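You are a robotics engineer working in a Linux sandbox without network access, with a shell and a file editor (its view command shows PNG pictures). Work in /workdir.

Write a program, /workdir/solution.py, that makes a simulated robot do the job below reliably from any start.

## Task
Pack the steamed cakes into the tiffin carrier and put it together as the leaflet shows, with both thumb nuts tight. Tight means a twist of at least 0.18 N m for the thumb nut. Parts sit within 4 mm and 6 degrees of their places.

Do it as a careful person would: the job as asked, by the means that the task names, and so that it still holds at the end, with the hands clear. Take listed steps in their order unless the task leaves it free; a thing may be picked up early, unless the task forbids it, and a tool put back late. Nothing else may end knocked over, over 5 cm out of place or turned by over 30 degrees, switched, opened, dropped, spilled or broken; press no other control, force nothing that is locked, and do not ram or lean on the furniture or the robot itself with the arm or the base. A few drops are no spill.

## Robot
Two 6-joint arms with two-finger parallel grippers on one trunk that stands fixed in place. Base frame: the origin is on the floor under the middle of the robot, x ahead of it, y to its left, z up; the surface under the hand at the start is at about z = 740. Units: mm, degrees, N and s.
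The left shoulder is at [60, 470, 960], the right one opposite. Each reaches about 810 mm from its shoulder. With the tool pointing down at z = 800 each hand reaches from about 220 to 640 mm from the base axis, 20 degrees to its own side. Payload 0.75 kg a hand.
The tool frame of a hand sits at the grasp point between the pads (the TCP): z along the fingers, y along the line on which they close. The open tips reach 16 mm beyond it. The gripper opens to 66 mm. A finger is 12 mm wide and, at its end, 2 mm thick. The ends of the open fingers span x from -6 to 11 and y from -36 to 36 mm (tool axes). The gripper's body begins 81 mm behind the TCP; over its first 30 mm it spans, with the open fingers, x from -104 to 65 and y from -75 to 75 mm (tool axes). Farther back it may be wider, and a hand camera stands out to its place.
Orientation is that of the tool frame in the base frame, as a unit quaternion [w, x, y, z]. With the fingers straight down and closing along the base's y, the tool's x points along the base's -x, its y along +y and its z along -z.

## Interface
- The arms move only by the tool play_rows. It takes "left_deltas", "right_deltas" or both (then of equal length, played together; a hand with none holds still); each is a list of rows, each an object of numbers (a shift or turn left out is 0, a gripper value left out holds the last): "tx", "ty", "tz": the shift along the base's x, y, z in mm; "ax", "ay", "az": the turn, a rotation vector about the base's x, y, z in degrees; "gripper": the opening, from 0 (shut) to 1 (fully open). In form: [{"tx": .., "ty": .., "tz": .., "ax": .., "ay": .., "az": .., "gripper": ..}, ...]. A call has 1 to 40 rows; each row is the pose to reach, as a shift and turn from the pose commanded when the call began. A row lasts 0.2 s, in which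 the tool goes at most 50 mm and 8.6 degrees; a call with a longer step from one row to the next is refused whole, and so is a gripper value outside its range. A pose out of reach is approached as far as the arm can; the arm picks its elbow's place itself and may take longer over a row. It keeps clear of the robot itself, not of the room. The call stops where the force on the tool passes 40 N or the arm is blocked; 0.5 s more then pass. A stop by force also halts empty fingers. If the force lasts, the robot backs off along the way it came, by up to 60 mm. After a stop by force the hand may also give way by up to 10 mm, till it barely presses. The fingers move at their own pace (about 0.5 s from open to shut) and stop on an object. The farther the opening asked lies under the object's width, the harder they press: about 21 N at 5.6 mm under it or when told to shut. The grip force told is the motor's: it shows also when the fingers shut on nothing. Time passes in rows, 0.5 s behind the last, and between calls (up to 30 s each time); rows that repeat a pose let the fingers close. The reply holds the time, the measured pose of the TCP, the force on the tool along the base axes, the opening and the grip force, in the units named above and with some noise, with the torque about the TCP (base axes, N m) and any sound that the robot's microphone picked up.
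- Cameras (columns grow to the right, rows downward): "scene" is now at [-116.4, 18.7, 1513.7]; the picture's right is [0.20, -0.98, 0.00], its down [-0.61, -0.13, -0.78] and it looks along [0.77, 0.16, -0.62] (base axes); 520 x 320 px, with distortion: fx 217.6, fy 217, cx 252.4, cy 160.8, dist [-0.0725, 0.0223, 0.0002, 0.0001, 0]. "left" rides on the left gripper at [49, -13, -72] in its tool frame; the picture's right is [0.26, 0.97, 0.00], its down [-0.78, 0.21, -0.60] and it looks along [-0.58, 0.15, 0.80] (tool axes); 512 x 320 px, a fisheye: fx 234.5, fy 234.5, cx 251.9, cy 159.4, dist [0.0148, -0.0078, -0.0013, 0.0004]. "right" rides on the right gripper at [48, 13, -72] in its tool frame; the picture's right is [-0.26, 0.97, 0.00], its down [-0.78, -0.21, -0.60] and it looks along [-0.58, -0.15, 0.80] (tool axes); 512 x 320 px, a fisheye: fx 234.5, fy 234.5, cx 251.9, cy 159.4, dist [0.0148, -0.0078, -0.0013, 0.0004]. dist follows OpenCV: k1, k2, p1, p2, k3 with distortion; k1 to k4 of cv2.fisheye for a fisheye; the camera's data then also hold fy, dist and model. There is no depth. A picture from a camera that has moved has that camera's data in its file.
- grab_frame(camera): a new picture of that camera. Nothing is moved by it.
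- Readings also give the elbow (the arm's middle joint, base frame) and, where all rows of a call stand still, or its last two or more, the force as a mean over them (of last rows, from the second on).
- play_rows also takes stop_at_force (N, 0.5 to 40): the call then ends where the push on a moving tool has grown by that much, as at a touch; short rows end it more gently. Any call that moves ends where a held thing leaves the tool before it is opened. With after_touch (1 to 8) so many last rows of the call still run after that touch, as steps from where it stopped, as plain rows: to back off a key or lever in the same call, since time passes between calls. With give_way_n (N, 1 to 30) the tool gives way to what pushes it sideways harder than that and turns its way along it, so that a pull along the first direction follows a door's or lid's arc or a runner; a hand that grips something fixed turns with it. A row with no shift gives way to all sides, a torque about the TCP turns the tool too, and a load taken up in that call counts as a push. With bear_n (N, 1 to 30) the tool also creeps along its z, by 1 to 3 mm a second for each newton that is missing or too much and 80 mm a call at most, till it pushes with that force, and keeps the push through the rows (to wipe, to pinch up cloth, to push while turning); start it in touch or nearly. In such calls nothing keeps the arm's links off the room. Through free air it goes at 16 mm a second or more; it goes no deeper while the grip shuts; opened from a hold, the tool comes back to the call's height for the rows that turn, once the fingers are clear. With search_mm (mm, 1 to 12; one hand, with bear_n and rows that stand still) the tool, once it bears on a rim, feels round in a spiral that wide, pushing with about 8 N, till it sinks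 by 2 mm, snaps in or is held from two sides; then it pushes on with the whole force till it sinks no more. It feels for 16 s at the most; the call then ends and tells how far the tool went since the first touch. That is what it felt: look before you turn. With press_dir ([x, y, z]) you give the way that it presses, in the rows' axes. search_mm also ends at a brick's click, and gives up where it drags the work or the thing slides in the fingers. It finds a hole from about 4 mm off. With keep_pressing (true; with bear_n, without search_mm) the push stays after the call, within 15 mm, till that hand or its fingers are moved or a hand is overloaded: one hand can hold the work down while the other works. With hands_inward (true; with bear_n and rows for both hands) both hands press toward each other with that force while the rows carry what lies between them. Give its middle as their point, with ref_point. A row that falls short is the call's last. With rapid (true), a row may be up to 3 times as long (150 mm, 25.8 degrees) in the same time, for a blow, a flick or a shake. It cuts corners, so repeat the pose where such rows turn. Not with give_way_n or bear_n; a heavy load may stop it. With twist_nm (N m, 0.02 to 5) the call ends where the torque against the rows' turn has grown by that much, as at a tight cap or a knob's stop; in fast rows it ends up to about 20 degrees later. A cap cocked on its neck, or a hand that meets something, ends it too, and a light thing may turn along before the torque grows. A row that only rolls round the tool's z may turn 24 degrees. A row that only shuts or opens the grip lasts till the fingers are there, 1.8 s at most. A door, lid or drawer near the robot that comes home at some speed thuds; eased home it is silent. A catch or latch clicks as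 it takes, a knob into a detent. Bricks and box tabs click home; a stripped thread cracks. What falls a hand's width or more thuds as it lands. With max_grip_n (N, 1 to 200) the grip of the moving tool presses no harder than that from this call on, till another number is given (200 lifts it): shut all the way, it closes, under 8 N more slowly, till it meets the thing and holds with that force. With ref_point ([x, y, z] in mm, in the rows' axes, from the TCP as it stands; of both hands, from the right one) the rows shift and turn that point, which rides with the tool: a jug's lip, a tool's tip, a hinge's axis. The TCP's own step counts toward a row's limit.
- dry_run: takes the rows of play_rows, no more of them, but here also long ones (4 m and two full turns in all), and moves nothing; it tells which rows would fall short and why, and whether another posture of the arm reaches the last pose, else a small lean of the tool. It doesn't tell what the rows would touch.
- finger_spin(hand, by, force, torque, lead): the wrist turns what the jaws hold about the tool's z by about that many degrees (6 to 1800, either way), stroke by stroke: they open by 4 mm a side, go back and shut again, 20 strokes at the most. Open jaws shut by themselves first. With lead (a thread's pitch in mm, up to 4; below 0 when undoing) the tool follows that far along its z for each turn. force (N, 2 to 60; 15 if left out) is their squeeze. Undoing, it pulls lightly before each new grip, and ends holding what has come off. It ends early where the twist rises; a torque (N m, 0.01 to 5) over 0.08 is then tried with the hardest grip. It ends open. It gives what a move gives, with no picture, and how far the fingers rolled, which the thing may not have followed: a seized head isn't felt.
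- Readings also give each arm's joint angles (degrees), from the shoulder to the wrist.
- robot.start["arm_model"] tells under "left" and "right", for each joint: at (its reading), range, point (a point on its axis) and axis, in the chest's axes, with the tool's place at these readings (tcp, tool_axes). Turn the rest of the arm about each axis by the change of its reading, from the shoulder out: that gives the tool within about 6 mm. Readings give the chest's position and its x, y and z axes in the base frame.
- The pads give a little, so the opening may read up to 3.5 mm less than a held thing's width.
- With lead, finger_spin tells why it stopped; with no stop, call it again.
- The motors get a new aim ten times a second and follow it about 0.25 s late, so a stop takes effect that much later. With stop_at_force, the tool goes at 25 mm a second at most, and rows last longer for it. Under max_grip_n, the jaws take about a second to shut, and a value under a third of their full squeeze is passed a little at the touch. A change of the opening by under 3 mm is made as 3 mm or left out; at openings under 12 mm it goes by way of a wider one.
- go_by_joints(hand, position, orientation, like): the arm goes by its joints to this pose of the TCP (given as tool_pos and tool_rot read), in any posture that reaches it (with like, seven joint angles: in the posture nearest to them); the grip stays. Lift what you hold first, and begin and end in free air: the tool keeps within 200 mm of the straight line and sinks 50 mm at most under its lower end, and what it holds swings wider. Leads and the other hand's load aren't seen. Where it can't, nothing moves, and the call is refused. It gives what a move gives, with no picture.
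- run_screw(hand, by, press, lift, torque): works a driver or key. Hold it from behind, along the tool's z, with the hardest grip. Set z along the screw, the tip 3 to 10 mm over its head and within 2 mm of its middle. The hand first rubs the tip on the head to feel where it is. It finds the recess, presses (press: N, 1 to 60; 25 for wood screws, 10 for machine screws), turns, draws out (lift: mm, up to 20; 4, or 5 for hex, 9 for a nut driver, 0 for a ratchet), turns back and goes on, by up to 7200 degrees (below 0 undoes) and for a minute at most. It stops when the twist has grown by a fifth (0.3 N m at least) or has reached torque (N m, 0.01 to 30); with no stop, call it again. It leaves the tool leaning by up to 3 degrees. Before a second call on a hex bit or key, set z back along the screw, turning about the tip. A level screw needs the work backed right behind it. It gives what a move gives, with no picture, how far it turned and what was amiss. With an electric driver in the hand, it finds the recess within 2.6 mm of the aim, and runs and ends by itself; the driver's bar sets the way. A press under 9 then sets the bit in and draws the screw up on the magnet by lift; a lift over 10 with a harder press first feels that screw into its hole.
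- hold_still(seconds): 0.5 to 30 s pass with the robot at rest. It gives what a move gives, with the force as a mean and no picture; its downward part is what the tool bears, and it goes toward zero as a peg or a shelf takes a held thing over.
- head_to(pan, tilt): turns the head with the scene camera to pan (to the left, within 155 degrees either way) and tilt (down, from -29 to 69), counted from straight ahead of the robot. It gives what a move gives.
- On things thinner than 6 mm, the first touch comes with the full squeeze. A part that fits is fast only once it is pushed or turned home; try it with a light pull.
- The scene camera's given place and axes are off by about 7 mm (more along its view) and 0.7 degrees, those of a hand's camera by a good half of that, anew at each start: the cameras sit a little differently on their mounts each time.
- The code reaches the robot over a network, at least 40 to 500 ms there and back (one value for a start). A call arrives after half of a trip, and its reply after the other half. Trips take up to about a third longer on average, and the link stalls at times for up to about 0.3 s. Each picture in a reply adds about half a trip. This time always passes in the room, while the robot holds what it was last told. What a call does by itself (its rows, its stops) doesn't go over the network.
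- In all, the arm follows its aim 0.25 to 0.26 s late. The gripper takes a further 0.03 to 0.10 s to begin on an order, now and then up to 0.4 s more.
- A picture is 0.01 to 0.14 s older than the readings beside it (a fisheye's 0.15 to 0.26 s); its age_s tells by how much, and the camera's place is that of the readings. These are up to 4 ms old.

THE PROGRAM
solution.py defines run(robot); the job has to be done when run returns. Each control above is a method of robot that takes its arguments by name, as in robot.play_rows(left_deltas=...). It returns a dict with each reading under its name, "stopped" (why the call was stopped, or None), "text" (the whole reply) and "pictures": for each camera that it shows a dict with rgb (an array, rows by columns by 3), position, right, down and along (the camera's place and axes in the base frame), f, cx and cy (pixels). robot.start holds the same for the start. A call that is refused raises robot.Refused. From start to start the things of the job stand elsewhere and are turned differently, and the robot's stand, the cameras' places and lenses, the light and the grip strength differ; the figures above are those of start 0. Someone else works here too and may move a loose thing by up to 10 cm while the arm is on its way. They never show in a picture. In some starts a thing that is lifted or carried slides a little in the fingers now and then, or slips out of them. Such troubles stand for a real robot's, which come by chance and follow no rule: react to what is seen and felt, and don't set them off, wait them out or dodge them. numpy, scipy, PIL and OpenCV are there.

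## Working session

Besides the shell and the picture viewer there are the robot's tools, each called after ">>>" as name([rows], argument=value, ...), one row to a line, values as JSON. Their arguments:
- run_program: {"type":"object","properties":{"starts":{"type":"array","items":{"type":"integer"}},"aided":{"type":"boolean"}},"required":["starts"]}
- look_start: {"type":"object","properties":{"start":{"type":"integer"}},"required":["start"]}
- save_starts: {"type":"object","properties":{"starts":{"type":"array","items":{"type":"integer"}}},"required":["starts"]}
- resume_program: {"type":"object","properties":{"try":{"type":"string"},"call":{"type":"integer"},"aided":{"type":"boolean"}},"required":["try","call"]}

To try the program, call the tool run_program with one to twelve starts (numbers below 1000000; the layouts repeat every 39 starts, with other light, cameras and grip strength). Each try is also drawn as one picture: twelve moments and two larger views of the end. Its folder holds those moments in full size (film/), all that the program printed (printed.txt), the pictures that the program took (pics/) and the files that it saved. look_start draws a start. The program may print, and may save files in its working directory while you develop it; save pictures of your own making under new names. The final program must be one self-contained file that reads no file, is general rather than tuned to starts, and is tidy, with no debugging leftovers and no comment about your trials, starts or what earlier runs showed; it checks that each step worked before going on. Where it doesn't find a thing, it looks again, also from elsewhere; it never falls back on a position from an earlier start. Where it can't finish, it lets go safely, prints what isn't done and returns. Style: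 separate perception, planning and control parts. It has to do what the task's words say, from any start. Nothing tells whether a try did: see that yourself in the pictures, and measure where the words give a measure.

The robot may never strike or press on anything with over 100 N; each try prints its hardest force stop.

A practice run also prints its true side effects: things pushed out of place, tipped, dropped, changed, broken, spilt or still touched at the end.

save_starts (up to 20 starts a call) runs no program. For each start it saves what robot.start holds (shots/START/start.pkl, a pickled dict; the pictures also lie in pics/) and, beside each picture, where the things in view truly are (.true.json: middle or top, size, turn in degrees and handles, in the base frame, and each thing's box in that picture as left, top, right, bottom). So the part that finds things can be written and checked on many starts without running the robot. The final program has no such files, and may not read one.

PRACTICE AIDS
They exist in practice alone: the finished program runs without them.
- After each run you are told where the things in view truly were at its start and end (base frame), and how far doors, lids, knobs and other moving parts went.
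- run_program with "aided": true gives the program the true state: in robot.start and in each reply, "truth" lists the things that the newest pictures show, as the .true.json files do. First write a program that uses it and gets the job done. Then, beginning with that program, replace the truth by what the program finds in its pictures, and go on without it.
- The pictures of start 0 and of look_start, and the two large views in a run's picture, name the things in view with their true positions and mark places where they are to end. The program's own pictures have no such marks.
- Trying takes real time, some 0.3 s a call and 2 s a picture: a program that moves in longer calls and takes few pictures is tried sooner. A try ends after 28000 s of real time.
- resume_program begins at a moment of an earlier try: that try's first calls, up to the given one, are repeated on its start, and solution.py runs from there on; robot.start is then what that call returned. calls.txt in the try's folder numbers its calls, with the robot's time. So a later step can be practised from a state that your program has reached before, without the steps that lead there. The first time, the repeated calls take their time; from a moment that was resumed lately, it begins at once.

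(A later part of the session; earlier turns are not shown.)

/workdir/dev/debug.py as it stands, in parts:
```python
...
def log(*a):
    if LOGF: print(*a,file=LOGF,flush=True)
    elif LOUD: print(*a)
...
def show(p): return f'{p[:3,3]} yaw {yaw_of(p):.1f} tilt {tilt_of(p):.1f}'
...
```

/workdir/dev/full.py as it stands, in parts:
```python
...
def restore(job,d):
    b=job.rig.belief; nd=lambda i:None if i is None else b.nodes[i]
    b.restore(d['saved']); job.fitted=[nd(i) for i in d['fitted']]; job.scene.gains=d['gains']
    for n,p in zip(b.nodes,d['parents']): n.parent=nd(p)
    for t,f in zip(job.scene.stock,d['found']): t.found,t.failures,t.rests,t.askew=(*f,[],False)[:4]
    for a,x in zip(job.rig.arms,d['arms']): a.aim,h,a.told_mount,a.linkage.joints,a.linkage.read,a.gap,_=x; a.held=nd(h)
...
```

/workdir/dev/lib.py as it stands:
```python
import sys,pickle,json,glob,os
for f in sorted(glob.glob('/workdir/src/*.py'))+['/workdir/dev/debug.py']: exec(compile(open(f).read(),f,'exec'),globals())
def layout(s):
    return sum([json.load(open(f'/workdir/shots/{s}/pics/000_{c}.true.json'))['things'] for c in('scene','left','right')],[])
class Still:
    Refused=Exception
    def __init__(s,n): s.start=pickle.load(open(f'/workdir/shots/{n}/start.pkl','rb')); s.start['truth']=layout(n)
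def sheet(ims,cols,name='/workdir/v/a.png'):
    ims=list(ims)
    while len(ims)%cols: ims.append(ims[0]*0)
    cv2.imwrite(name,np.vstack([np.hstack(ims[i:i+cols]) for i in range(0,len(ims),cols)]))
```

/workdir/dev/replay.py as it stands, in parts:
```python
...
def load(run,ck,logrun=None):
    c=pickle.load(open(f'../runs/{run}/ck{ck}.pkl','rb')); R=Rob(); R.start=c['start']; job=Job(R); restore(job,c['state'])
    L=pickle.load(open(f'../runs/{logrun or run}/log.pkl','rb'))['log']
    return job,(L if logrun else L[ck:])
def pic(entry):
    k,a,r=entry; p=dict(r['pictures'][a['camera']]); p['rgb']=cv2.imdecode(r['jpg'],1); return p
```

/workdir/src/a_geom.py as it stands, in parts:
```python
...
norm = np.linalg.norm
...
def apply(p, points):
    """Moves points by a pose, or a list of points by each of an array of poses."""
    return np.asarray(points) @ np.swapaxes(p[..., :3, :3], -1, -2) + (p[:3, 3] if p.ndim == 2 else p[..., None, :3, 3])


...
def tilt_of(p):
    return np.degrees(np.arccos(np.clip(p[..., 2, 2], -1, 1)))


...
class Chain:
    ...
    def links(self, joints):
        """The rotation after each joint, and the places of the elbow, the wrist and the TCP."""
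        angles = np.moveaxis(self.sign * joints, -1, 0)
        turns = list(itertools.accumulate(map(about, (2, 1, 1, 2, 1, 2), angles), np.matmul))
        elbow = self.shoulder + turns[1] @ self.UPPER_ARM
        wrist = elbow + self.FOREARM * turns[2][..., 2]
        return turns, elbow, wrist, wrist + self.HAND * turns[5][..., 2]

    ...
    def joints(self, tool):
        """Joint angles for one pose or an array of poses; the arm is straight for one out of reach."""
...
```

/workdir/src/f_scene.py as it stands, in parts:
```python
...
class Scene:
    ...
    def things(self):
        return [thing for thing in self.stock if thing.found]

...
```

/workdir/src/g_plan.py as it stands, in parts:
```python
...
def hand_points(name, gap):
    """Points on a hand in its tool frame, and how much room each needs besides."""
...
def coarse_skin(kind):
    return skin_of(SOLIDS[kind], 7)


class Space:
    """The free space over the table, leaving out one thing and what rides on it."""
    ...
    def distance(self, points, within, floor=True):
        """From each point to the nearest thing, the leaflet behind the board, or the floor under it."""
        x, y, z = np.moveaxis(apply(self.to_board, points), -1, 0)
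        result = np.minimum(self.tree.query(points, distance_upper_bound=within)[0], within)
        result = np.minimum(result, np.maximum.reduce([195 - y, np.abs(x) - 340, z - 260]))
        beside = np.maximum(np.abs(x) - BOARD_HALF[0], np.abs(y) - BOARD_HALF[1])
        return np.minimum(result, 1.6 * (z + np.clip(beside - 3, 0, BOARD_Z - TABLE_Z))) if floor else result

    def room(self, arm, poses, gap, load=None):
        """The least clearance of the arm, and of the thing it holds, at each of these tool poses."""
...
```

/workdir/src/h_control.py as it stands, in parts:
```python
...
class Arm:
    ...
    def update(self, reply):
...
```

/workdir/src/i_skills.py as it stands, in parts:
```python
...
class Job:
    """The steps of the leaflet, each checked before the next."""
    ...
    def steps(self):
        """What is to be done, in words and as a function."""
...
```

View /workdir/runs/025_start151/film.png

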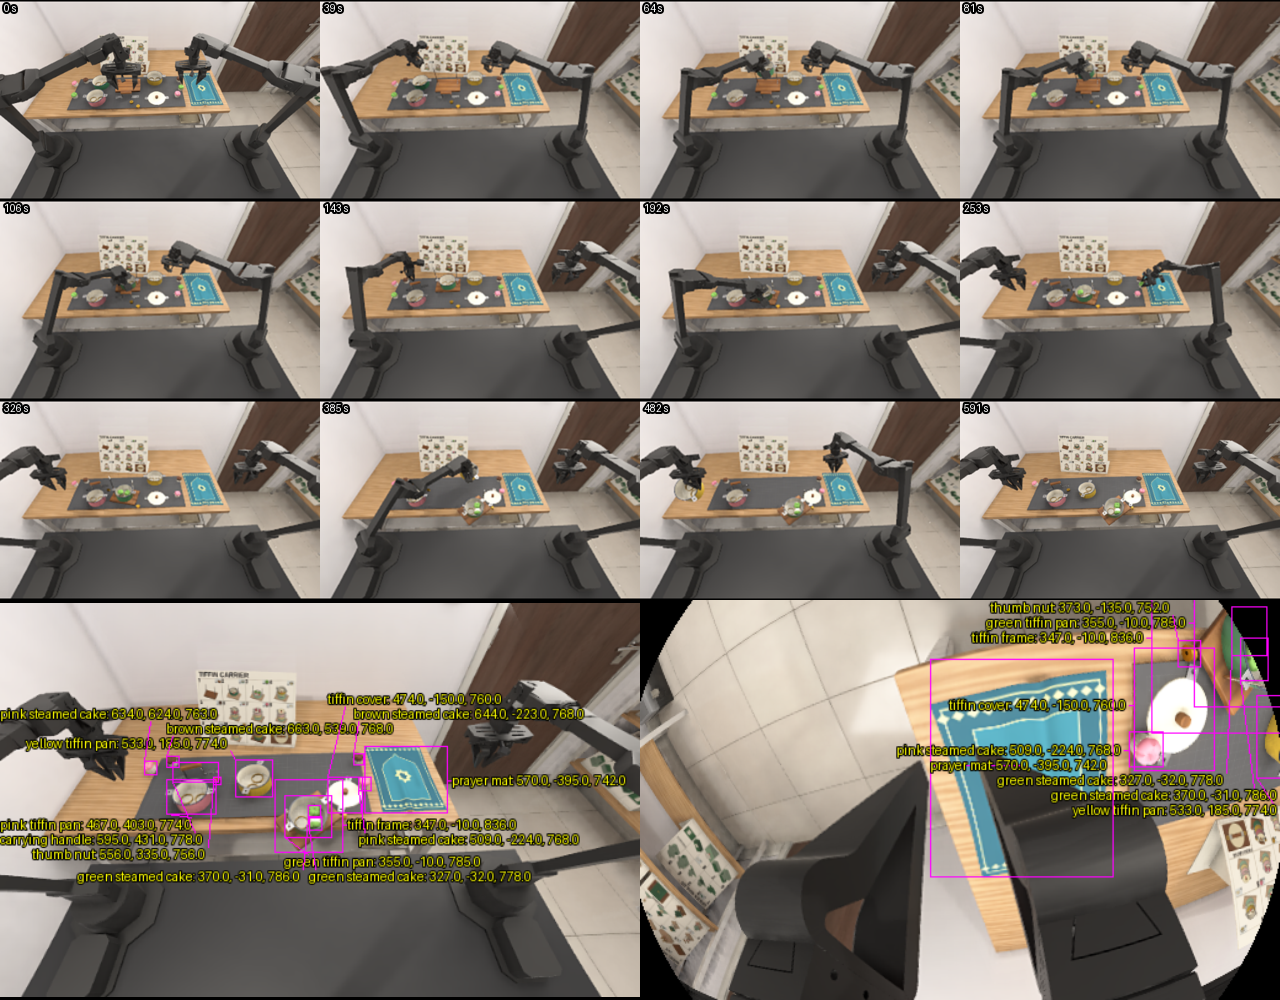

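```bash
cd /workdir/dev; cat replay.py t13.py; ls ../runs/025_start151/ck*; sed -n '155,170p' ../runs/025_start151/calls.txt | cut -c1-200
```

```text
from lib import *
exec(open('/workdir/dev/full.py').read().split('def run(robot)')[0],globals())
class Rob:
    Refused=Exception; n=0; t=0; truth=None
def load(run,ck,logrun=None):
    c=pickle.load(open(f'../runs/{run}/ck{ck}.pkl','rb')); R=Rob(); R.start=c['start']; job=Job(R); restore(job,c['state'])
    L=pickle.load(open(f'../runs/{logrun or run}/log.pkl','rb'))['log']
    return job,(L if logrun else L[ck:])
def pic(entry):
    k,a,r=entry; p=dict(r['pictures'][a['camera']]); p['rgb']=cv2.imdecode(r['jpg'],1); return p
from replay import *
DRAW=False
job,L=load('021_start19',38); sc=job.scene; arm=job.rig.left; thing=arm.held
seat=Seat(sc.frame,pose(LEVELS['green pan']*UP)); tr=job.planner.transfer(thing,seat)
target=job.hands.aim(arm,tr.goal,hover_height(thing,seat))
print(show(arm.pose),show(target),arm.chain.joints(np.array([arm.pose,target])))
space, chain, ends = Space(sc, arm.held), arm.chain, np.array([arm.pose, target])
heights = np.arange(np.clip(ends[:, 2, 3].min(), 0, 1100), 1110, 30)
for sw in [(0, 0, 0), (-70, 0, 0), (-140, 0, 0), (-70, 0, 70), (-210, 0, 0), (-100, 100, 0), (-100, -100, 0)]:
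    out=[]
    for h in heights:
        joints = detour(chain, ends, h, sw); poses = chain.tool(joints)
        room, (shifts, turns) = space.room(arm, poses, arm.gap, arm.held), step_sizes(poses)
        gone = np.r_[0, np.cumsum(shifts + turns)]
        wanted = np.minimum(np.minimum(room[0] + 0.08 * gone, room[-1] + 0.08 * (gone[-1] - gone)), 22) - 3
        k=(room-wanted).argmin(); out.append(f'{h:.0f}:{(room-wanted)[k]:.0f}@{k*100//len(room)}')
    print(sw,*out)
for t in sc.things[2:]: print(t.kind,show(t.pose))
print('board',show(sc.board.pose))
for sw,h in (((-140,0,0),966),((-100,100,0),936),((-210,0,0),1026)):
    joints = detour(chain, ends, h, sw); poses = chain.tool(joints); room=space.room(arm, poses, arm.gap, arm.held)
    print(sw,h)
    for k in range(0,len(poses),6):
        pts,needs=hand_points(arm.name,round(arm.gap)); pan=apply(thing.local,coarse_skin(thing.kind))
        d1=space.distance(apply(poses[k],pts),60)-needs; d2=space.distance(apply(poses[k],pan),60)
        print(k,show(poses[k]),f'room {room[k]:.0f} hand {d1.min():.0f}',apply(poses[k],pts[d1.argmin()]),f'pan {d2.min():.0f}',apply(poses[k],pan[d2.argmin()]),f'pantilt {tilt_of(poses[k]@thing.local):.0f}')
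    break
../runs/025_start151/ck0.pkl
../runs/025_start151/ck10.pkl
../runs/025_start151/ck105.pkl
../runs/025_start151/ck129.pkl
../runs/025_start151/ck141.pkl
../runs/025_start151/ck17.pkl
../runs/025_start151/ck179.pkl
../runs/025_start151/ck49.pkl
../runs/025_start151/ck89.pkl
../runs/025_start151/ck95.pkl
155 349.0 s grab_frame
156 355.9 s play_rows
157 362.1 s play_rows
158 365.8 s play_rows
159 366.0 s grab_frame
160 368.9 s play_rows
161 370.1 s play_rows
162 372.1 s play_rows
163 372.3 s grab_frame
164 379.9 s play_rows
165 384.6 s play_rows
166 390.6 s play_rows
167 390.8 s grab_frame
168 394.6 s play_rows
169 396.1 s play_rows
170 398.0 s play_rows
```

```bash
cd /workdir/dev; cat > rp.py <<'E'
from replay import *
class Stop(BaseException): pass
class Again:
    class Refused(Exception): pass
    def __init__(s,run,upto,n=0):
        d=pickle.load(open(f'/workdir/runs/{run}/log.pkl','rb')); s.start=d['start']; s.L=d['log']; s.n=n; s.upto=upto; s.t=0; s.truth=s.start.get('truth'); s.reply={}
    def __getattr__(s,k):
        if k.startswith('__'): raise AttributeError(k)
        def g(**a):
            if s.n>=s.upto: s.asked=(k,a); raise Stop
            kk,aa,r=s.L[s.n]
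            if kk!=k: print('DIVERGED at',s.n+1,k,kk); raise Stop
            s.n+=1; s.truth=r.get('truth') or s.truth; s.t=r['time_s']; r=dict(r)
            if k=='grab_frame': r['pictures']={a['camera']:pic(s.L[s.n-1])}
            else: s.reply=r
            return r
        return g
def rerun(run,upto,ck=0):
    R=Again(run,upto,ck); job=Job(R); first=0
    if ck:
        c=pickle.load(open(f'/workdir/runs/{run}/ck{ck}.pkl','rb')); restore(job,c['state']); first=c['step']
    try:
        for i,(w,f) in enumerate(job.steps()):
            if i>=first: log('==',w); f()
    except Stop: pass
    return job,R
E
cat > t14.py <<'E'
from rp import *
import lib; lib.DRAW=False; lib.LOUD=True
_cw=lib.clear_way; last={}
def cw(scene,arm,target,gap):
    r=_cw(scene,arm,target,gap); last.update(target=target,way=r,gap=gap); return r
lib.clear_way=cw
job,R=rerun('025_start151',163,141); sc=job.scene; arm=job.rig.left; thing=arm.held
space=Space(sc,thing); poses=last['way']; room=space.room(arm,poses,arm.gap,thing)
for t in sc.things[2:]: print(t.kind,show(t.pose))
for k in range(0,len(poses),3):
    pts,needs=hand_points(arm.name,round(arm.gap)); pan=apply(thing.local,coarse_skin(thing.kind))
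    d1=space.distance(apply(poses[k],pts),60)-needs; d2=space.distance(apply(poses[k],pan),60)
    _, elbow, wrist, tcp = arm.chain.links(arm.chain.joints(poses[k]))
    print(k,show(poses[k]),arm.chain.joints(poses[k]),f'room {room[k]:.0f} hand {d1.min():.0f}',apply(poses[k],pts[d1.argmin()]),f'pan {d2.min():.0f}',f'pantilt {tilt_of(poses[k]@thing.local):.0f}',wrist)
for n in range(159,168):
    r=R.L[n][2]; print(n+1,r['left_ft_force'],[(x['centre'],x['yaw']) for x in r.get('truth') or [] if 'frame' in x['name']])
E
python3 t14.py
```

```text
== put the yellow pan on the frame
  PLAN yellow pan [659.6 -31.4 749. ] yaw -92.4 tilt 0.0 right pick -> park [604.9  -8.5 749. ] yaw 75.0 tilt 0.0 cost 70.3 lean 43>43 (0.5s)Traceback (most recent call last):
  File "/workdir/dev/t14.py", line 7, in <module>
    job,R=rerun('025_start151',163,141); sc=job.scene; arm=job.rig.left; thing=arm.held
          ~~~~~^^^^^^^^^^^^^^^^^^^^^^^^
  File "/workdir/dev/rp.py", line 24, in rerun
    if i>=first: log('==',w); f()
                              ~^^
  File "/workdir/src/i_skills.py", line 489, in install
    self.persist(attempt, 30)
    ~~~~~~~~~~~~^^^^^^^^^^^^^
  File "/workdir/src/i_skills.py", line 444, in persist
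    if attempt():
       ~~~~~~~^^
  File "/workdir/src/i_skills.py", line 479, in attempt
    self.advance(thing, seat)
    ~~~~~~~~~~~~^^^^^^^^^^^^^
  File "/workdir/src/i_skills.py", line 461, in advance
    self.hands.pick(transfer, thing)
    ~~~~~~~~~~~~~~~^^^^^^^^^^^^^^^^^
  File "/workdir/src/i_skills.py", line 94, in pick
    if self.take(arm, thing, transfer.grasp, transfer.opening):
       ~~~~~~~~~^^^^^^^^^^^^^^^^^^^^^^^^^^^^^^^^^^^^^^^^^^^^^^
  File "/workdir/dev/debug.py", line 60, in g
    t0=time.process_time(); r=f(self,*a,**k)
                              ~^^^^^^^^^^^^^
  File "/workdir/src/i_skills.py", line 61, in take
    if not self.scene.inspect(arm, thing):
           ~~~~~~~~~~~~~~~~~~^^^^^^^^^^^^
  File "/workdir/src/f_scene.py", line 260, in inspect
    view = self.hand_view(arm)
  File "/workdir/dev/debug.py", line 42, in hand_view
    def hand_view(self,*a): self.last=_hv(self,*a); return self.last
                                      ~~~^^^^^^^^^
  File "/workdir/src/f_scene.py", line 216, in hand_view
    picture = picture or self.rig.picture(arm.name)
                         ~~~~~~~~~~~~~~~~^^^^^^^^^^
  File "/workdir/src/h_control.py", line 144, in picture
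    return self.robot.grab_frame(camera=name)["pictures"][name]
           ~~~~~~~~~~~~~~~~~~~~~^^^^^^^^^^^^^
  File "/workdir/dev/rp.py", line 13, in g
    s.n+=1; s.truth=r.get('truth') or s.truth; s.t=r['time_s']; r=dict(r)
                                                   ~^^^^^^^^^^
KeyError: 'time_s'
```

```bash
cd /workdir/dev; sed -i "s/s.t=r\['time_s'\]/s.t=r.get('time_s',s.t)/" rp.py; sed -i "s/r\['left_ft_force'\]/r.get('left_ft_force')/" t14.py; python3 t14.py 2>&1 | tail -75
```

```text
== put the yellow pan on the frame
  PLAN yellow pan [659.6 -31.4 749. ] yaw -92.4 tilt 0.0 right pick -> park [604.9  -8.5 749. ] yaw 75.0 tilt 0.0 cost 70.3 lean 43>43 (0.5s)
  [144] t=332 look 0.7s yellow pan 681 0.98 true[-1 -4  0] tilt 0/0 dyaw 0; 
   settled [-0.6  0.8 -0.8 -0.1 -0.   0.3]
   TAKE yellow pan True gap 7.0
  [148] t=338 look 0.7s yellow pan 844 0.87 true[-2 -5  1] tilt 7/7 dyaw -1; 
     in hand [-29.6  57.8  31. ] axis [ 36.6   1.8 -44.1] gap 7.0
  PLAN yellow pan [653.4 -42.  783.9] yaw -101.9 tilt 6.7 right held -> park [604.2  -9.3 749. ] yaw -105.0 tilt 0.0 cost 55.4 lean 42>40 (0.3s)
  [150] t=341 look 0.6s yellow pan 849 0.88 true[-1 -5  0] tilt 0/0 dyaw -1; 
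     in hand [-29.6  57.7  31.1] axis [ 36.6   1.9 -44.1] gap 6.7
   settled [ 2.2  1.2  1.4  0.5 -0.8 -0.1]
  [155] t=349 look 0.6s yellow pan 546 0.81 true[-1 -5  0] tilt 0/0 dyaw -0; 
  PLAN yellow pan [607.3  -8.9 749. ] yaw -105.1 tilt 0.0 left pick -> park [645.2 130.4 749. ] yaw -150.0 tilt 0.0 cost 36.9 lean 43>43 (0.7s)
  [159] t=366 look 0.5s yellow pan 615 0.91 true[-1 -6  0] tilt 0/0 dyaw -0; 
   settled [ 0.1 -0.5  0.9  0.1  0.4  0.2]
   TAKE yellow pan True gap 4.5
  [163] t=372 look 0.4s yellow pan 465 0.82 true[-1 -6  0] tilt 9/9 dyaw -0; 
     in hand [-28.3 -58.8  32.8] axis [ 37.5   0.4 -43.3] gap 4.5
  PLAN yellow pan [604.6  -1.2 780.3] yaw -98.4 tilt 9.2 left held -> park [645.2 130.3 749. ] yaw -150.0 tilt 0.0 cost 20.3 lean 43>41 (0.6s)
frame [490.5 194.9 749. ] yaw -104.3 tilt 0.0
cover [466.1 -36.9 749. ] yaw -90.5 tilt 0.0
green pan [491.2 194.9 765.4] yaw -104.1 tilt 0.1
yellow pan [604.6  -1.2 780.3] yaw -98.4 tilt 9.2
pink pan [469.3 400.6 749. ] yaw -90.6 tilt 0.0
handle [596.9 429.1 749. ] yaw -74.8 tilt 0.0
green cake [484.2 169.7 771. ] yaw 105.9 tilt 1.2
brown cake [ 641.2 -228.2  749. ] yaw 0.0 tilt 0.0
pink cake [ 481.4 -191.4  749. ] yaw -0.0 tilt 0.0
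green cake [498.  221.1 770. ] yaw -74.2 tilt 3.6
brown cake [667.1 534.5 749. ] yaw 0.0 tilt 0.0
pink cake [636.9 614.5 749. ] yaw 0.0 tilt 0.0
nut [390.6  95.9 749. ] yaw 0.0 tilt 0.0
nut [558.  330.7 749. ] yaw -120.1 tilt 0.0
0 [558.1 -46.3 830.3] yaw -51.8 tilt 137.3 [  48.5   62.2   41.4  -15.2   35.4 -170. ] room 24 hand 35 [451.6  84.3 876.8] pan 40 pantilt 9 [447.7  32.5 977.1]
3 [556.8 -44.7 929.7] yaw -44.8 tilt 138.1 [  48.5   57.5   31.   -11.3   50.9 -170. ] room 24 hand 51 [461.8  67.3 951.4] pan 60 pantilt 5 [ 447.9   32.3 1078.4]
6 [526.2 -10.2 841.1] yaw -42.3 tilt 156.0 [  48.5   62.9   31.    -9.8   64.1 -170. ] room 24 hand 40 [441.   86.  897.5] pan 40 pantilt 19 [ 453.5   26.  1023.6]
9 [519.6  -2.8 899.8] yaw 93.9 tilt 156.2 [ 48.5  57.1  31.   -9.3  69.9 -33.8] room 24 hand 45 [478.4  70.9 943.9] pan 36 pantilt 57 [ 447.3   33.  1082.5]
12 [523.   15.4 903. ] yaw -59.9 tilt 160.0 [ 45.9  56.3  31.   -4.7  73.2 168. ] room 24 hand 31 [453.4 125.2 966.6] pan 50 pantilt 24 [ 465.5   52.2 1090.8]
15 [531.8  70.7 900.2] yaw -63.0 tilt 164.3 [ 36.4  56.1  31.   12.   82.7 152.2] room 24 hand 38 [501.3  99.  951.1] pan 40 pantilt 27 [ 528.1  124.5 1092.6]
18 [535.7 115.8 916.6] yaw -73.1 tilt 152.8 [ 27.9  56.   31.   27.1  91.4 132.5] room 24 hand 36 [523.4 249.5 969.4] pan 45 pantilt 25 [ 574.2  198.5 1094.3]
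21 [540.3 154.5 937.8] yaw -82.0 tilt 139.8 [ 20.5  56.4  31.   40.   98.3 115.4] room 24 hand 45 [537.3 298.3 965.1] pan 49 pantilt 20 [ 605.4  265.8 1090.4]
24 [568.9 143.7 924. ] yaw -88.8 tilt 140.4 [ 20.5  57.6  31.   39.5  89.4 107.9] room 24 hand 50 [562.5 275.1 951.9] pan 34 pantilt 9 [ 607.9  264.9 1078. ]
27 [587.1 136.9 917.8] yaw -96.1 tilt 139.1 [20.5 55.  37.7 40.4 79.  99.2] room 15 hand 53 [521.9 225.1 972.9] pan 15 pantilt 0 [ 602.7  266.8 1068.8]
30 [587.1 137.  853.9] yaw -96.1 tilt 139.1 [20.5 58.1 44.  42.  71.9 92.8] room 15 hand 33 [522.7 231.3 926.3] pan 15 pantilt 0 [ 602.7  266.9 1004.9]
160 [-5.7, 5.7, 0.4] [([489.0, 199.0, 842.0], -104.0)]
161 [2.0, -0.9, -0.8] [([489.0, 199.0, 842.0], -104.0)]
162 [10.7, -12.6, -4.8] [([489.0, 199.0, 842.0], -104.0)]
163 None [([489.0, 199.0, 842.0], -104.0)]
164 [6.7, -4.2, -1.0] [([402.0, 47.0, 842.0], -82.0)]
165 [1.7, -0.9, -5.3] [([347.0, -10.0, 836.0], -54.0)]
166 [4.3, -0.7, -1.3] [([347.0, -10.0, 836.0], -54.0)]
167 None [([347.0, -10.0, 836.0], -54.0)]
168 [5.1, -2.5, -2.5] [([347.0, -10.0, 836.0], -54.0)]
```

```bash
cd /workdir; grep -l "left the tool\|slipped out" runs/*/log.txt; for r in 025_start142 025_start118; do echo "#### $r"; grep -n -B8 -A14 "left the tool" runs/$r/log.txt | head -40 | cut -c1-220; done
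```

```text
runs/013_start21/log.txt
runs/018_start21/log.txt
runs/019_start3/log.txt
runs/021_start19/log.txt
runs/025_start118/log.txt
runs/025_start142/log.txt
#### 025_start142
51-  PLAN handle [491.3 188.5 749. ] yaw -89.1 tilt 0.0 left pick -> park [626.1 430.3 749. ] yaw 120.0 tilt 0.0 cost 6.4 lean 10>10 (0.1s)
52-  PLAN handle [491.3 188.5 749. ] yaw -89.1 tilt 0.0 left pick -> park [626.1 430.3 749. ] yaw 120.0 tilt 0.0 cost 6.4 lean 10>10 (0.1s)
53-  [34] t=76 look 0.6s handle 275 0.70 true[4 3 0] tilt 0/0 dyaw -0; BAD [('pink cake', 16, 0.38)]
54-   settled [0.2 0.5 1.1 0.1 0.1 0. ]
55-   TAKE handle True gap 17.0
56-  [38] t=82 look 0.3s handle 149 0.61 true[5 2 2] tilt 1/1 dyaw 0; 
57-     in hand [-7.2  0.8 57.5] axis [  9.8  -0.7 -56.5] gap 17.0
58-  PLAN handle [492.1 187.5 778.5] yaw -88.8 tilt 0.7 left held -> park [584.9 489.6 749. ] yaw -30.0 tilt 0.0 cost 6.6 lean 10>10 (0.1s)
59:  [39] stopped: stopped in row 5 (left hand): the held thing left the tool; the commanded pose is now the measured one
60:PRINT Trying again: the left arm was stopped: stopped in row 5 (left hand): the held thing left the tool; the commanded pose is now the measured one.
61-  [43] t=89 look 0.4s 
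62-  [45] t=92 look 0.5s 
63-  [47] t=95 look 0.5s 
64-  [49] t=99 look 0.3s 
65-  [51] t=103 look 0.3s 
66-  [53] t=106 look 0.3s 
67-  [55] t=110 look 0.3s 
68-  [57] t=114 look 0.4s 
69-  [59] t=118 look 0.5s 
70-  [61] t=122 look 0.4s 
71-  [63] t=124 look 0.2s 
72-  [65] t=127 look 0.2s 
73-  [67] t=130 look 0.4s 
74-  [69] t=133 look 0.3s 
#### 025_start118
543-  PLAN nut [422.3  83.  749. ] yaw -0.2 tilt 0.0 left pick -> seat [483.9 161.1 923. ] yaw -90.4 tilt 0.0 cost 6.1 lean 0>0 (0.3s)
544-  [655] t=1417 look 0.2s nut 80 0.99 true[-5 -2  0] tilt 0/0; 
545-   settled [-0.6  0.7 -0.   0.2  0.2  0.5]
546-   TAKE nut True gap 23.1
547-  [659] t=1424 look 0.2s nut 53 1.00 true[-5 -2  0] tilt 0/0; 
548-     in hand [-3.4  0.3 20.6] axis [  0.8  -0.7 -57.3] gap 23.1
549-  PLAN nut [422.3  81.2 778. ] yaw -75.0 tilt 0.4 left held -> seat [483.4 161.6 923. ] yaw -90.6 tilt 0.0 cost 3.6 lean 1>1 (0.0s)
550-  -- fit [659]
551:  [660] stopped: stopped in row 6 (left hand): the held thing left the tool; the commanded pose is now the measured one
552-  [660] SOUND heard: thud
553:PRINT Trying again: the left arm was stopped: stopped in row 6 (left hand): the held thing left the tool; the commanded pose is now the measured one.
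554-  [664] t=1432 look 0.5s 
555-  [666] t=1437 look 0.5s 
556-  [668] t=1440 look 0.5s 
557-  [670] t=1443 look 0.8s BAD [('pink pan', 40, 0.12)]
558-  [673] t=1453 look 0.2s 
559-  [675] t=1458 look 0.4s BAD [('pink pan', 36, 0.22)]
560-  [678] t=1467 look 0.2s 
561-  [680] t=1470 look 0.6s 
562-  [682] t=1476 look 0.3s 
563-  [684] t=1479 look 0.4s 
564-  [686] t=1483 look 0.2s 
565-  [688] t=1487 look 1.0s BAD [('yellow pan', 125, 0.3), ('pink pan', 28, 0.07)]
566-  [690] t=1491 look 0.2s 
567-  [692] t=1495 look 0.1s 
```

View /workdir/runs/025_start118/film.png

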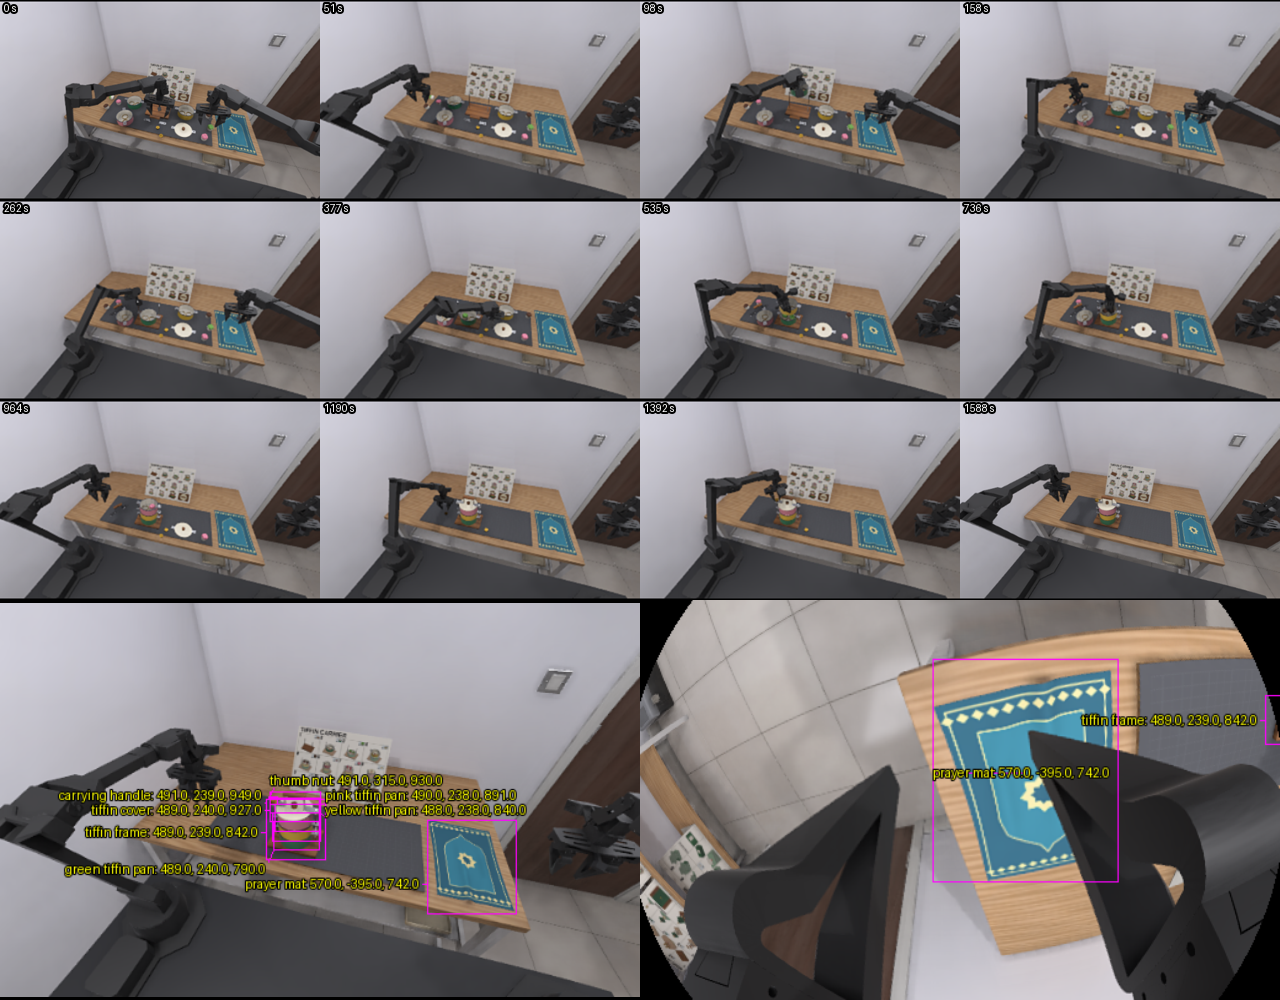

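```bash
cd /workdir/dev; cat > t15.py <<'E'
import pickle,numpy as np,os
for run in '013_start21 018_start21 019_start3 021_start19 025_start118 025_start142'.split():
    if not os.path.exists(f'../runs/{run}/log.pkl'): continue
    L=pickle.load(open(f'../runs/{run}/log.pkl','rb'))['log']
    for n,(k,a,r) in enumerate(L):
        if 'left the tool' in (r.get('stopped') or ''):
            print('###',run,n+1,r['stopped'])
            h='left' if 'left_deltas' in a else 'right'
            for m in range(n-4,n+3):
                k,a,r=L[m]
                rows=a.get(h+'_deltas') or []
                print(m+1,k,len(rows),r.get('time_s'),r.get(h+'_tool_pos'),r.get(h+'_finger_gap'),r.get(h+'_grip_force'),[l for l in r.get('text','').split('\n') if l.startswith('heard')],[(x['name'][-8:],x['centre'],x.get('tilt')) for x in r.get('truth') or [] if np.linalg.norm(np.subtract(x['centre'][:2],L[n][2][h+'_tool_pos'][:2]))<90 and 'board' not in x['name']])
            print([[round(x.get(c,0)) for c in('tx','ty','tz')] for x in L[n][1][h+'_deltas'][:9]])
E
python3 t15.py | cut -c1-330
```

```text
### 013_start21 359 stopped in row 1 (left hand): the held thing left the tool; the commanded pose is now the measured one
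355 grab_frame 0 None None None None [] [('in frame', [549.0, 346.0, 842.0], 0), ('ffin pan', [549.0, 346.0, 790.0], 0), ('med cake', [551.0, 373.0, 788.0], 0), ('ffin pan', [548.0, 347.0, 840.0], 0), ('med cake', [551.0, 373.0, 838.0], 0), ('ffin pan', [550.0, 346.0, 890.0], 0), ('med cake', [553.0, 373.0, 888.0], 0), ('in cove
356 play_rows 7 650.1 [547.9, 416.7, 951.8] 34.2 0.4 [] [('in frame', [553.0, 345.0, 845.0], 2), ('ffin pan', [550.0, 346.0, 792.0], 2), ('med cake', [553.0, 373.0, 790.0], 2), ('ffin pan', [552.0, 347.0, 842.0], 2), ('med cake', [554.0, 373.0, 840.0], 2), ('ffin pan', [556.0, 346.0, 892.0], 2), ('med cake', [558.0, 373.0, 890.0
357 play_rows 3 651.3 [549.3, 416.3, 949.1] 33.8 0.0 [] [('in frame', [555.0, 345.0, 846.0], 3), ('ffin pan', [551.0, 346.0, 793.0], 3), ('med cake', [554.0, 373.0, 791.0], 3), ('ffin pan', [554.0, 347.0, 843.0], 3), ('med cake', [556.0, 373.0, 841.0], 3), ('ffin pan', [558.0, 346.0, 893.0], 3), ('med cake', [561.0, 373.0, 891.0
358 play_rows 3 652.6 [548.7, 416.6, 949.2] 34.0 0.8 [] [('in frame', [555.0, 345.0, 846.0], 3), ('ffin pan', [551.0, 346.0, 793.0], 3), ('med cake', [554.0, 373.0, 791.0], 3), ('ffin pan', [553.0, 347.0, 843.0], 3), ('med cake', [556.0, 373.0, 841.0], 3), ('ffin pan', [558.0, 346.0, 893.0], 3), ('med cake', [561.0, 373.0, 891.0
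359 play_rows 2 655.8 [547.1, 424.3, 946.5] 0.0 1.8 [] [('in frame', [556.0, 349.0, 843.0], 1), ('ffin pan', [555.0, 349.0, 790.0], 1), ('med cake', [560.0, 376.0, 788.0], 1), ('ffin pan', [556.0, 350.0, 840.0], 1), ('med cake', [560.0, 377.0, 838.0], 1), ('ffin pan', [558.0, 350.0, 890.0], 1), ('med cake', [562.0, 377.0, 888.0]
360 play_rows 7 657.8 [547.1, 435.8, 946.6] 0.0 2.0 [] [('in frame', [557.0, 349.0, 842.0], 0), ('ffin pan', [556.0, 350.0, 790.0], 0), ('med cake', [561.0, 377.0, 788.0], 0), ('ffin pan', [556.0, 351.0, 840.0], 0), ('med cake', [561.0, 377.0, 838.0], 0), ('ffin pan', [558.0, 350.0, 890.0], 0), ('med cake', [562.0, 377.0, 888.0]
361 play_rows 2 659.0 [547.9, 446.3, 947.0] 33.2 0.1 [] [('in frame', [563.0, 346.0, 842.0], 0), ('ffin pan', [562.0, 346.0, 790.0], 0), ('med cake', [568.0, 373.0, 788.0], 0), ('ffin pan', [562.0, 347.0, 840.0], 0), ('med cake', [568.0, 373.0, 838.0], 0), ('ffin pan', [563.0, 346.0, 890.0], 0), ('med cake', [569.0, 373.0, 888.0
[[0, 0, 0], [0, 0, 0]]
### 013_start21 381 stopped in row 4 (left hand): the held thing left the tool; the commanded pose is now the measured one
377 play_rows 7 686.1 [574.6, 425.4, 949.8] 34.9 2.6 [] [('med cake', [570.0, 384.0, 793.0], 5), ('med cake', [573.0, 384.0, 843.0], 5), ('med cake', [577.0, 384.0, 893.0], 5), ('humb nut', [587.0, 431.0, 939.0], 5)]
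378 play_rows 3 687.3 [571.7, 424.9, 949.2] 34.3 0.6 [] [('med cake', [570.0, 384.0, 793.0], 4), ('med cake', [572.0, 384.0, 842.0], 4), ('med cake', [577.0, 384.0, 892.0], 4), ('humb nut', [586.0, 431.0, 939.0], 4)]
379 play_rows 3 688.5 [571.4, 425.2, 948.5] 34.5 1.5 [] [('med cake', [569.0, 385.0, 792.0], 4), ('med cake', [572.0, 385.0, 842.0], 4), ('med cake', [576.0, 384.0, 892.0], 4), ('humb nut', [585.0, 431.0, 939.0], 4)]
380 play_rows 2 690.9 [571.7, 435.5, 947.1] 20.1 9.8 [] [('med cake', [574.0, 387.0, 788.0], 0), ('med cake', [574.0, 388.0, 838.0], 0), ('med cake', [574.0, 388.0, 888.0], 0), ('humb nut', [582.0, 435.0, 935.0], 0)]
381 play_rows 7 693.5 [578.1, 453.4, 946.1] 0.0 0.3 [] [('med cake', [574.0, 387.0, 788.0], 0), ('med cake', [574.0, 388.0, 838.0], 0), ('med cake', [574.0, 388.0, 888.0], 0), ('humb nut', [582.0, 435.0, 934.0], 0)]
382 play_rows 2 695.1 [577.9, 453.4, 946.1] 34.0 0.0 [] [('med cake', [574.0, 387.0, 788.0], 0), ('med cake', [574.0, 388.0, 838.0], 0), ('med cake', [574.0, 388.0, 888.0], 0), ('humb nut', [582.0, 435.0, 934.0], 0)]
383 grab_frame 0 None None None None [] [('med cake', [574.0, 387.0, 788.0], 0), ('med cake', [574.0, 388.0, 838.0], 0), ('med cake', [574.0, 388.0, 888.0], 0), ('humb nut', [582.0, 435.0, 934.0], 0)]
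[[0, 0, 0], [0, 0, 0], [0, 0, 0], [0, 0, 0], [0, 0, 0], [0, 0, 0], [0, 0, 0]]
### 018_start21 161 stopped in row 4 (left hand): the held thing left the tool; the commanded pose is now the measured one
157 grab_frame 0 None None None None [] [('in frame', [540.0, 342.0, 842.0], 0), ('ffin pan', [540.0, 342.0, 790.0], 0), ('ffin pan', [539.0, 343.0, 840.0], 0), ('ffin pan', [539.0, 342.0, 890.0], 0), ('in cover', [541.0, 342.0, 926.0], 0), ('g handle', [540.0, 340.0, 948.0], 0), ('humb nut', [536.0, 266.0, 931.0], 0)]
158 play_rows 2 1067.4 [535.2, 265.6, 947.0] 33.2 0.1 [] [('in frame', [540.0, 342.0, 842.0], 0), ('ffin pan', [540.0, 342.0, 790.0], 0), ('ffin pan', [539.0, 343.0, 840.0], 0), ('ffin pan', [539.0, 342.0, 890.0], 0), ('in cover', [541.0, 342.0, 926.0], 0), ('g handle', [540.0, 340.0, 948.0], 0), ('humb nut', [536.0, 266.0, 931.
159 play_rows 2 1068.4 [535.7, 264.3, 946.9] 33.2 0.0 [] [('in frame', [540.0, 342.0, 842.0], 0), ('ffin pan', [540.0, 342.0, 790.0], 0), ('ffin pan', [539.0, 343.0, 840.0], 0), ('ffin pan', [539.0, 342.0, 890.0], 0), ('in cover', [541.0, 342.0, 926.0], 0), ('g handle', [540.0, 340.0, 948.0], 0), ('humb nut', [536.0, 266.0, 931.
160 play_rows 2 1070.0 [536.8, 266.3, 946.9] 24.1 10.2 [] [('in frame', [540.0, 342.0, 842.0], 0), ('ffin pan', [540.0, 342.0, 790.0], 0), ('ffin pan', [539.0, 343.0, 840.0], 0), ('ffin pan', [539.0, 342.0, 890.0], 0), ('in cover', [541.0, 342.0, 926.0], 0), ('g handle', [540.0, 340.0, 948.0], 0), ('humb nut', [535.0, 266.0, 931
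161 play_rows 4 1072.6 [527.9, 254.4, 947.5] 8.8 19.9 [] [('in frame', [542.0, 339.0, 842.0], 0), ('ffin pan', [541.0, 340.0, 790.0], 0), ('ffin pan', [541.0, 340.0, 840.0], 0), ('ffin pan', [541.0, 340.0, 890.0], 0), ('in cover', [543.0, 340.0, 926.0], 0), ('g handle', [542.0, 338.0, 948.0], 0), ('humb nut', [539.0, 264.0, 931.
162 play_rows 2 1074.7 [527.7, 254.7, 947.5] 32.6 0.0 [] [('in frame', [542.0, 339.0, 842.0], 0), ('ffin pan', [541.0, 340.0, 790.0], 0), ('ffin pan', [541.0, 340.0, 840.0], 0), ('ffin pan', [541.0, 340.0, 890.0], 0), ('in cover', [543.0, 340.0, 926.0], 0), ('g handle', [542.0, 338.0, 948.0], 0), ('humb nut', [539.0, 264.0, 931.
163 play_rows 4 1076.1 [524.9, 240.3, 947.7] 32.5 0.0 [] [('in frame', [536.0, 338.0, 842.0], 0), ('ffin pan', [535.0, 339.0, 790.0], 0), ('ffin pan', [535.0, 339.0, 840.0], 0), ('ffin pan', [535.0, 339.0, 890.0], 0), ('in cover', [537.0, 338.0, 926.0], 0), ('g handle', [535.0, 337.0, 948.0], 0), ('humb nut', [529.0, 263.0, 931.
[[0, 0, 0], [0, 0, 0], [0, 0, 0], [0, 0, 0]]
### 019_start3 18 stopped in row 4 (left hand): the held thing left the tool; the commanded pose is now the measured one
14 play_rows 8 41.0 [488.8, 454.6, 785.4] 30.0 0.1 [] [('ffin pan', [547.0, 405.0, 774.0], 0), ('med cake', [529.0, 529.0, 768.0], 0)]
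15 play_rows 2 42.4 [488.9, 454.1, 786.0] 4.8 25.7 [] [('ffin pan', [545.0, 408.0, 774.0], 0), ('med cake', [529.0, 529.0, 768.0], 0)]
16 play_rows 6 44.4 [487.7, 452.1, 812.4] 4.8 26.7 [] [('ffin pan', [544.0, 408.0, 801.0], 1), ('med cake', [529.0, 529.0, 768.0], 0)]
17 grab_frame 0 None None None None [] [('ffin pan', [544.0, 408.0, 801.0], 1), ('med cake', [529.0, 529.0, 768.0], 0)]
18 play_rows 17 47.4 [486.6, 450.8, 889.9] 0.0 20.1 [] [('ffin pan', [535.0, 414.0, 774.0], 0), ('med cake', [529.0, 529.0, 768.0], 0)]
19 play_rows 2 48.6 [486.7, 450.8, 889.9] 0.0 20.0 [] [('ffin pan', [535.0, 414.0, 774.0], 0), ('med cake', [529.0, 529.0, 768.0], 0)]
20 play_rows 2 50.0 [487.0, 451.2, 890.2] 20.0 0.1 [] [('ffin pan', [535.0, 414.0, 774.0], 0), ('med cake', [529.0, 529.0, 768.0], 0)]
[[2, 1, 12], [1, 0, 31], [1, -1, 55], [0, -3, 87], [-1, -4, 119], [-1, -5, 151], [-2, -11, 182], [8, -41, 176], [14, -72, 178]]
### 021_start19 646 stopped in row 5 (left hand): the held thing left the tool; the commanded pose is now the measured one
642 play_rows 3 1106.9 [582.4, 396.5, 763.3] 46.2 0.2 [] [('humb nut', [593.0, 392.0, 756.0], 0), ('humb nut', [532.0, 321.0, 930.0], 0)]
643 play_rows 2 1108.1 [582.4, 396.5, 763.3] 24.8 32.4 [] [('humb nut', [591.0, 390.0, 756.0], 0), ('humb nut', [532.0, 321.0, 930.0], 0)]
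644 play_rows 6 1109.8 [582.6, 394.7, 790.5] 24.8 33.2 [] [('humb nut', [591.0, 388.0, 783.0], 1), ('humb nut', [532.0, 321.0, 930.0], 0)]
645 grab_frame 0 None None None None [] [('humb nut', [591.0, 388.0, 783.0], 1), ('humb nut', [532.0, 321.0, 930.0], 0)]
646 play_rows 22 1116.0 [582.2, 395.1, 873.0] 0.0 26.0 [] [('humb nut', [544.0, 369.0, 756.0], 180), ('humb nut', [532.0, 321.0, 930.0], 0)]
647 play_rows 2 1117.0 [582.2, 395.1, 873.0] 0.0 25.4 [] [('humb nut', [544.0, 369.0, 756.0], 180), ('humb nut', [532.0, 321.0, 930.0], 0)]
648 play_rows 2 1118.1 [582.6, 394.4, 873.5] 33.0 0.1 [] [('humb nut', [544.0, 369.0, 756.0], 180), ('humb nut', [532.0, 321.0, 930.0], 0)]
[[-2, -4, 11], [1, -4, 34], [1, -4, 54], [0, -4, 73], [0, -4, 93], [-1, -4, 112], [-1, -4, 132], [-2, -4, 151], [-2, -3, 172]]
### 025_start118 660 stopped in row 6 (left hand): the held thing left the tool; the commanded pose is now the measured one
656 play_rows 8 1419.9 [425.4, 78.1, 769.8] 46.2 0.0 [] [('humb nut', [427.0, 84.0, 756.0], 0)]
657 play_rows 2 1421.6 [425.4, 78.5, 770.1] 23.1 29.0 [] [('humb nut', [428.0, 83.0, 757.0], 0)]
658 play_rows 6 1423.6 [424.7, 79.1, 798.0] 23.1 28.9 [] [('humb nut', [427.0, 83.0, 785.0], 0)]
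659 grab_frame 0 None None None None [] [('humb nut', [427.0, 83.0, 785.0], 0)]
660 play_rows 13 1426.7 [425.2, 80.2, 927.9] 0.0 20.2 ['heard: thud'] []
661 play_rows 2 1427.9 [425.2, 80.1, 928.0] 0.0 19.8 [] []
662 play_rows 2 1429.3 [425.7, 80.1, 928.0] 33.0 0.0 [] []
[[3, -1, 19], [2, 0, 43], [1, 1, 67], [0, 2, 97], [0, 3, 128], [-2, 4, 158], [0, 7, 182], [19, 31, 184], [38, 56, 184]]
### 025_start142 39 stopped in row 5 (left hand): the held thing left the tool; the commanded pose is now the measured one
35 play_rows 8 78.7 [487.8, 184.4, 807.4] 42.2 0.1 [] [('g handle', [487.0, 185.0, 778.0], 0), ('humb nut', [419.0, 207.0, 756.0], 0), ('humb nut', [436.0, 122.0, 756.0], 0)]
36 play_rows 2 79.9 [488.2, 184.5, 807.5] 17.0 27.8 [] [('g handle', [487.0, 185.0, 778.0], 1), ('humb nut', [419.0, 207.0, 756.0], 0), ('humb nut', [436.0, 122.0, 756.0], 0)]
37 play_rows 6 81.7 [488.4, 184.2, 835.4] 17.0 27.9 [] [('g handle', [487.0, 185.0, 806.0], 1), ('humb nut', [419.0, 207.0, 756.0], 0), ('humb nut', [436.0, 122.0, 756.0], 0)]
38 grab_frame 0 None None None None [] [('g handle', [487.0, 185.0, 806.0], 1), ('humb nut', [419.0, 207.0, 756.0], 0), ('humb nut', [436.0, 122.0, 756.0], 0)]
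39 play_rows 30 84.3 [488.9, 184.6, 964.9] 0.0 20.9 [] [('g handle', [460.0, 182.0, 766.0], 77), ('humb nut', [418.0, 207.0, 756.0], 0), ('humb nut', [436.0, 122.0, 756.0], 0)]
40 play_rows 2 85.3 [488.9, 184.6, 964.9] 0.0 19.9 [] [('g handle', [460.0, 182.0, 766.0], 77), ('humb nut', [418.0, 207.0, 756.0], 0), ('humb nut', [436.0, 122.0, 756.0], 0)]
41 play_rows 2 86.5 [489.5, 184.2, 963.3] 30.0 0.0 [] [('g handle', [460.0, 182.0, 766.0], 77), ('humb nut', [418.0, 207.0, 756.0], 0), ('humb nut', [436.0, 122.0, 756.0], 0)]
[[1, -1, 23], [0, 0, 57], [-1, 1, 91], [-2, 3, 125], [-2, 3, 145], [-4, 5, 172], [-13, 11, 158], [-20, 17, 137], [-23, 28, 121]]
```

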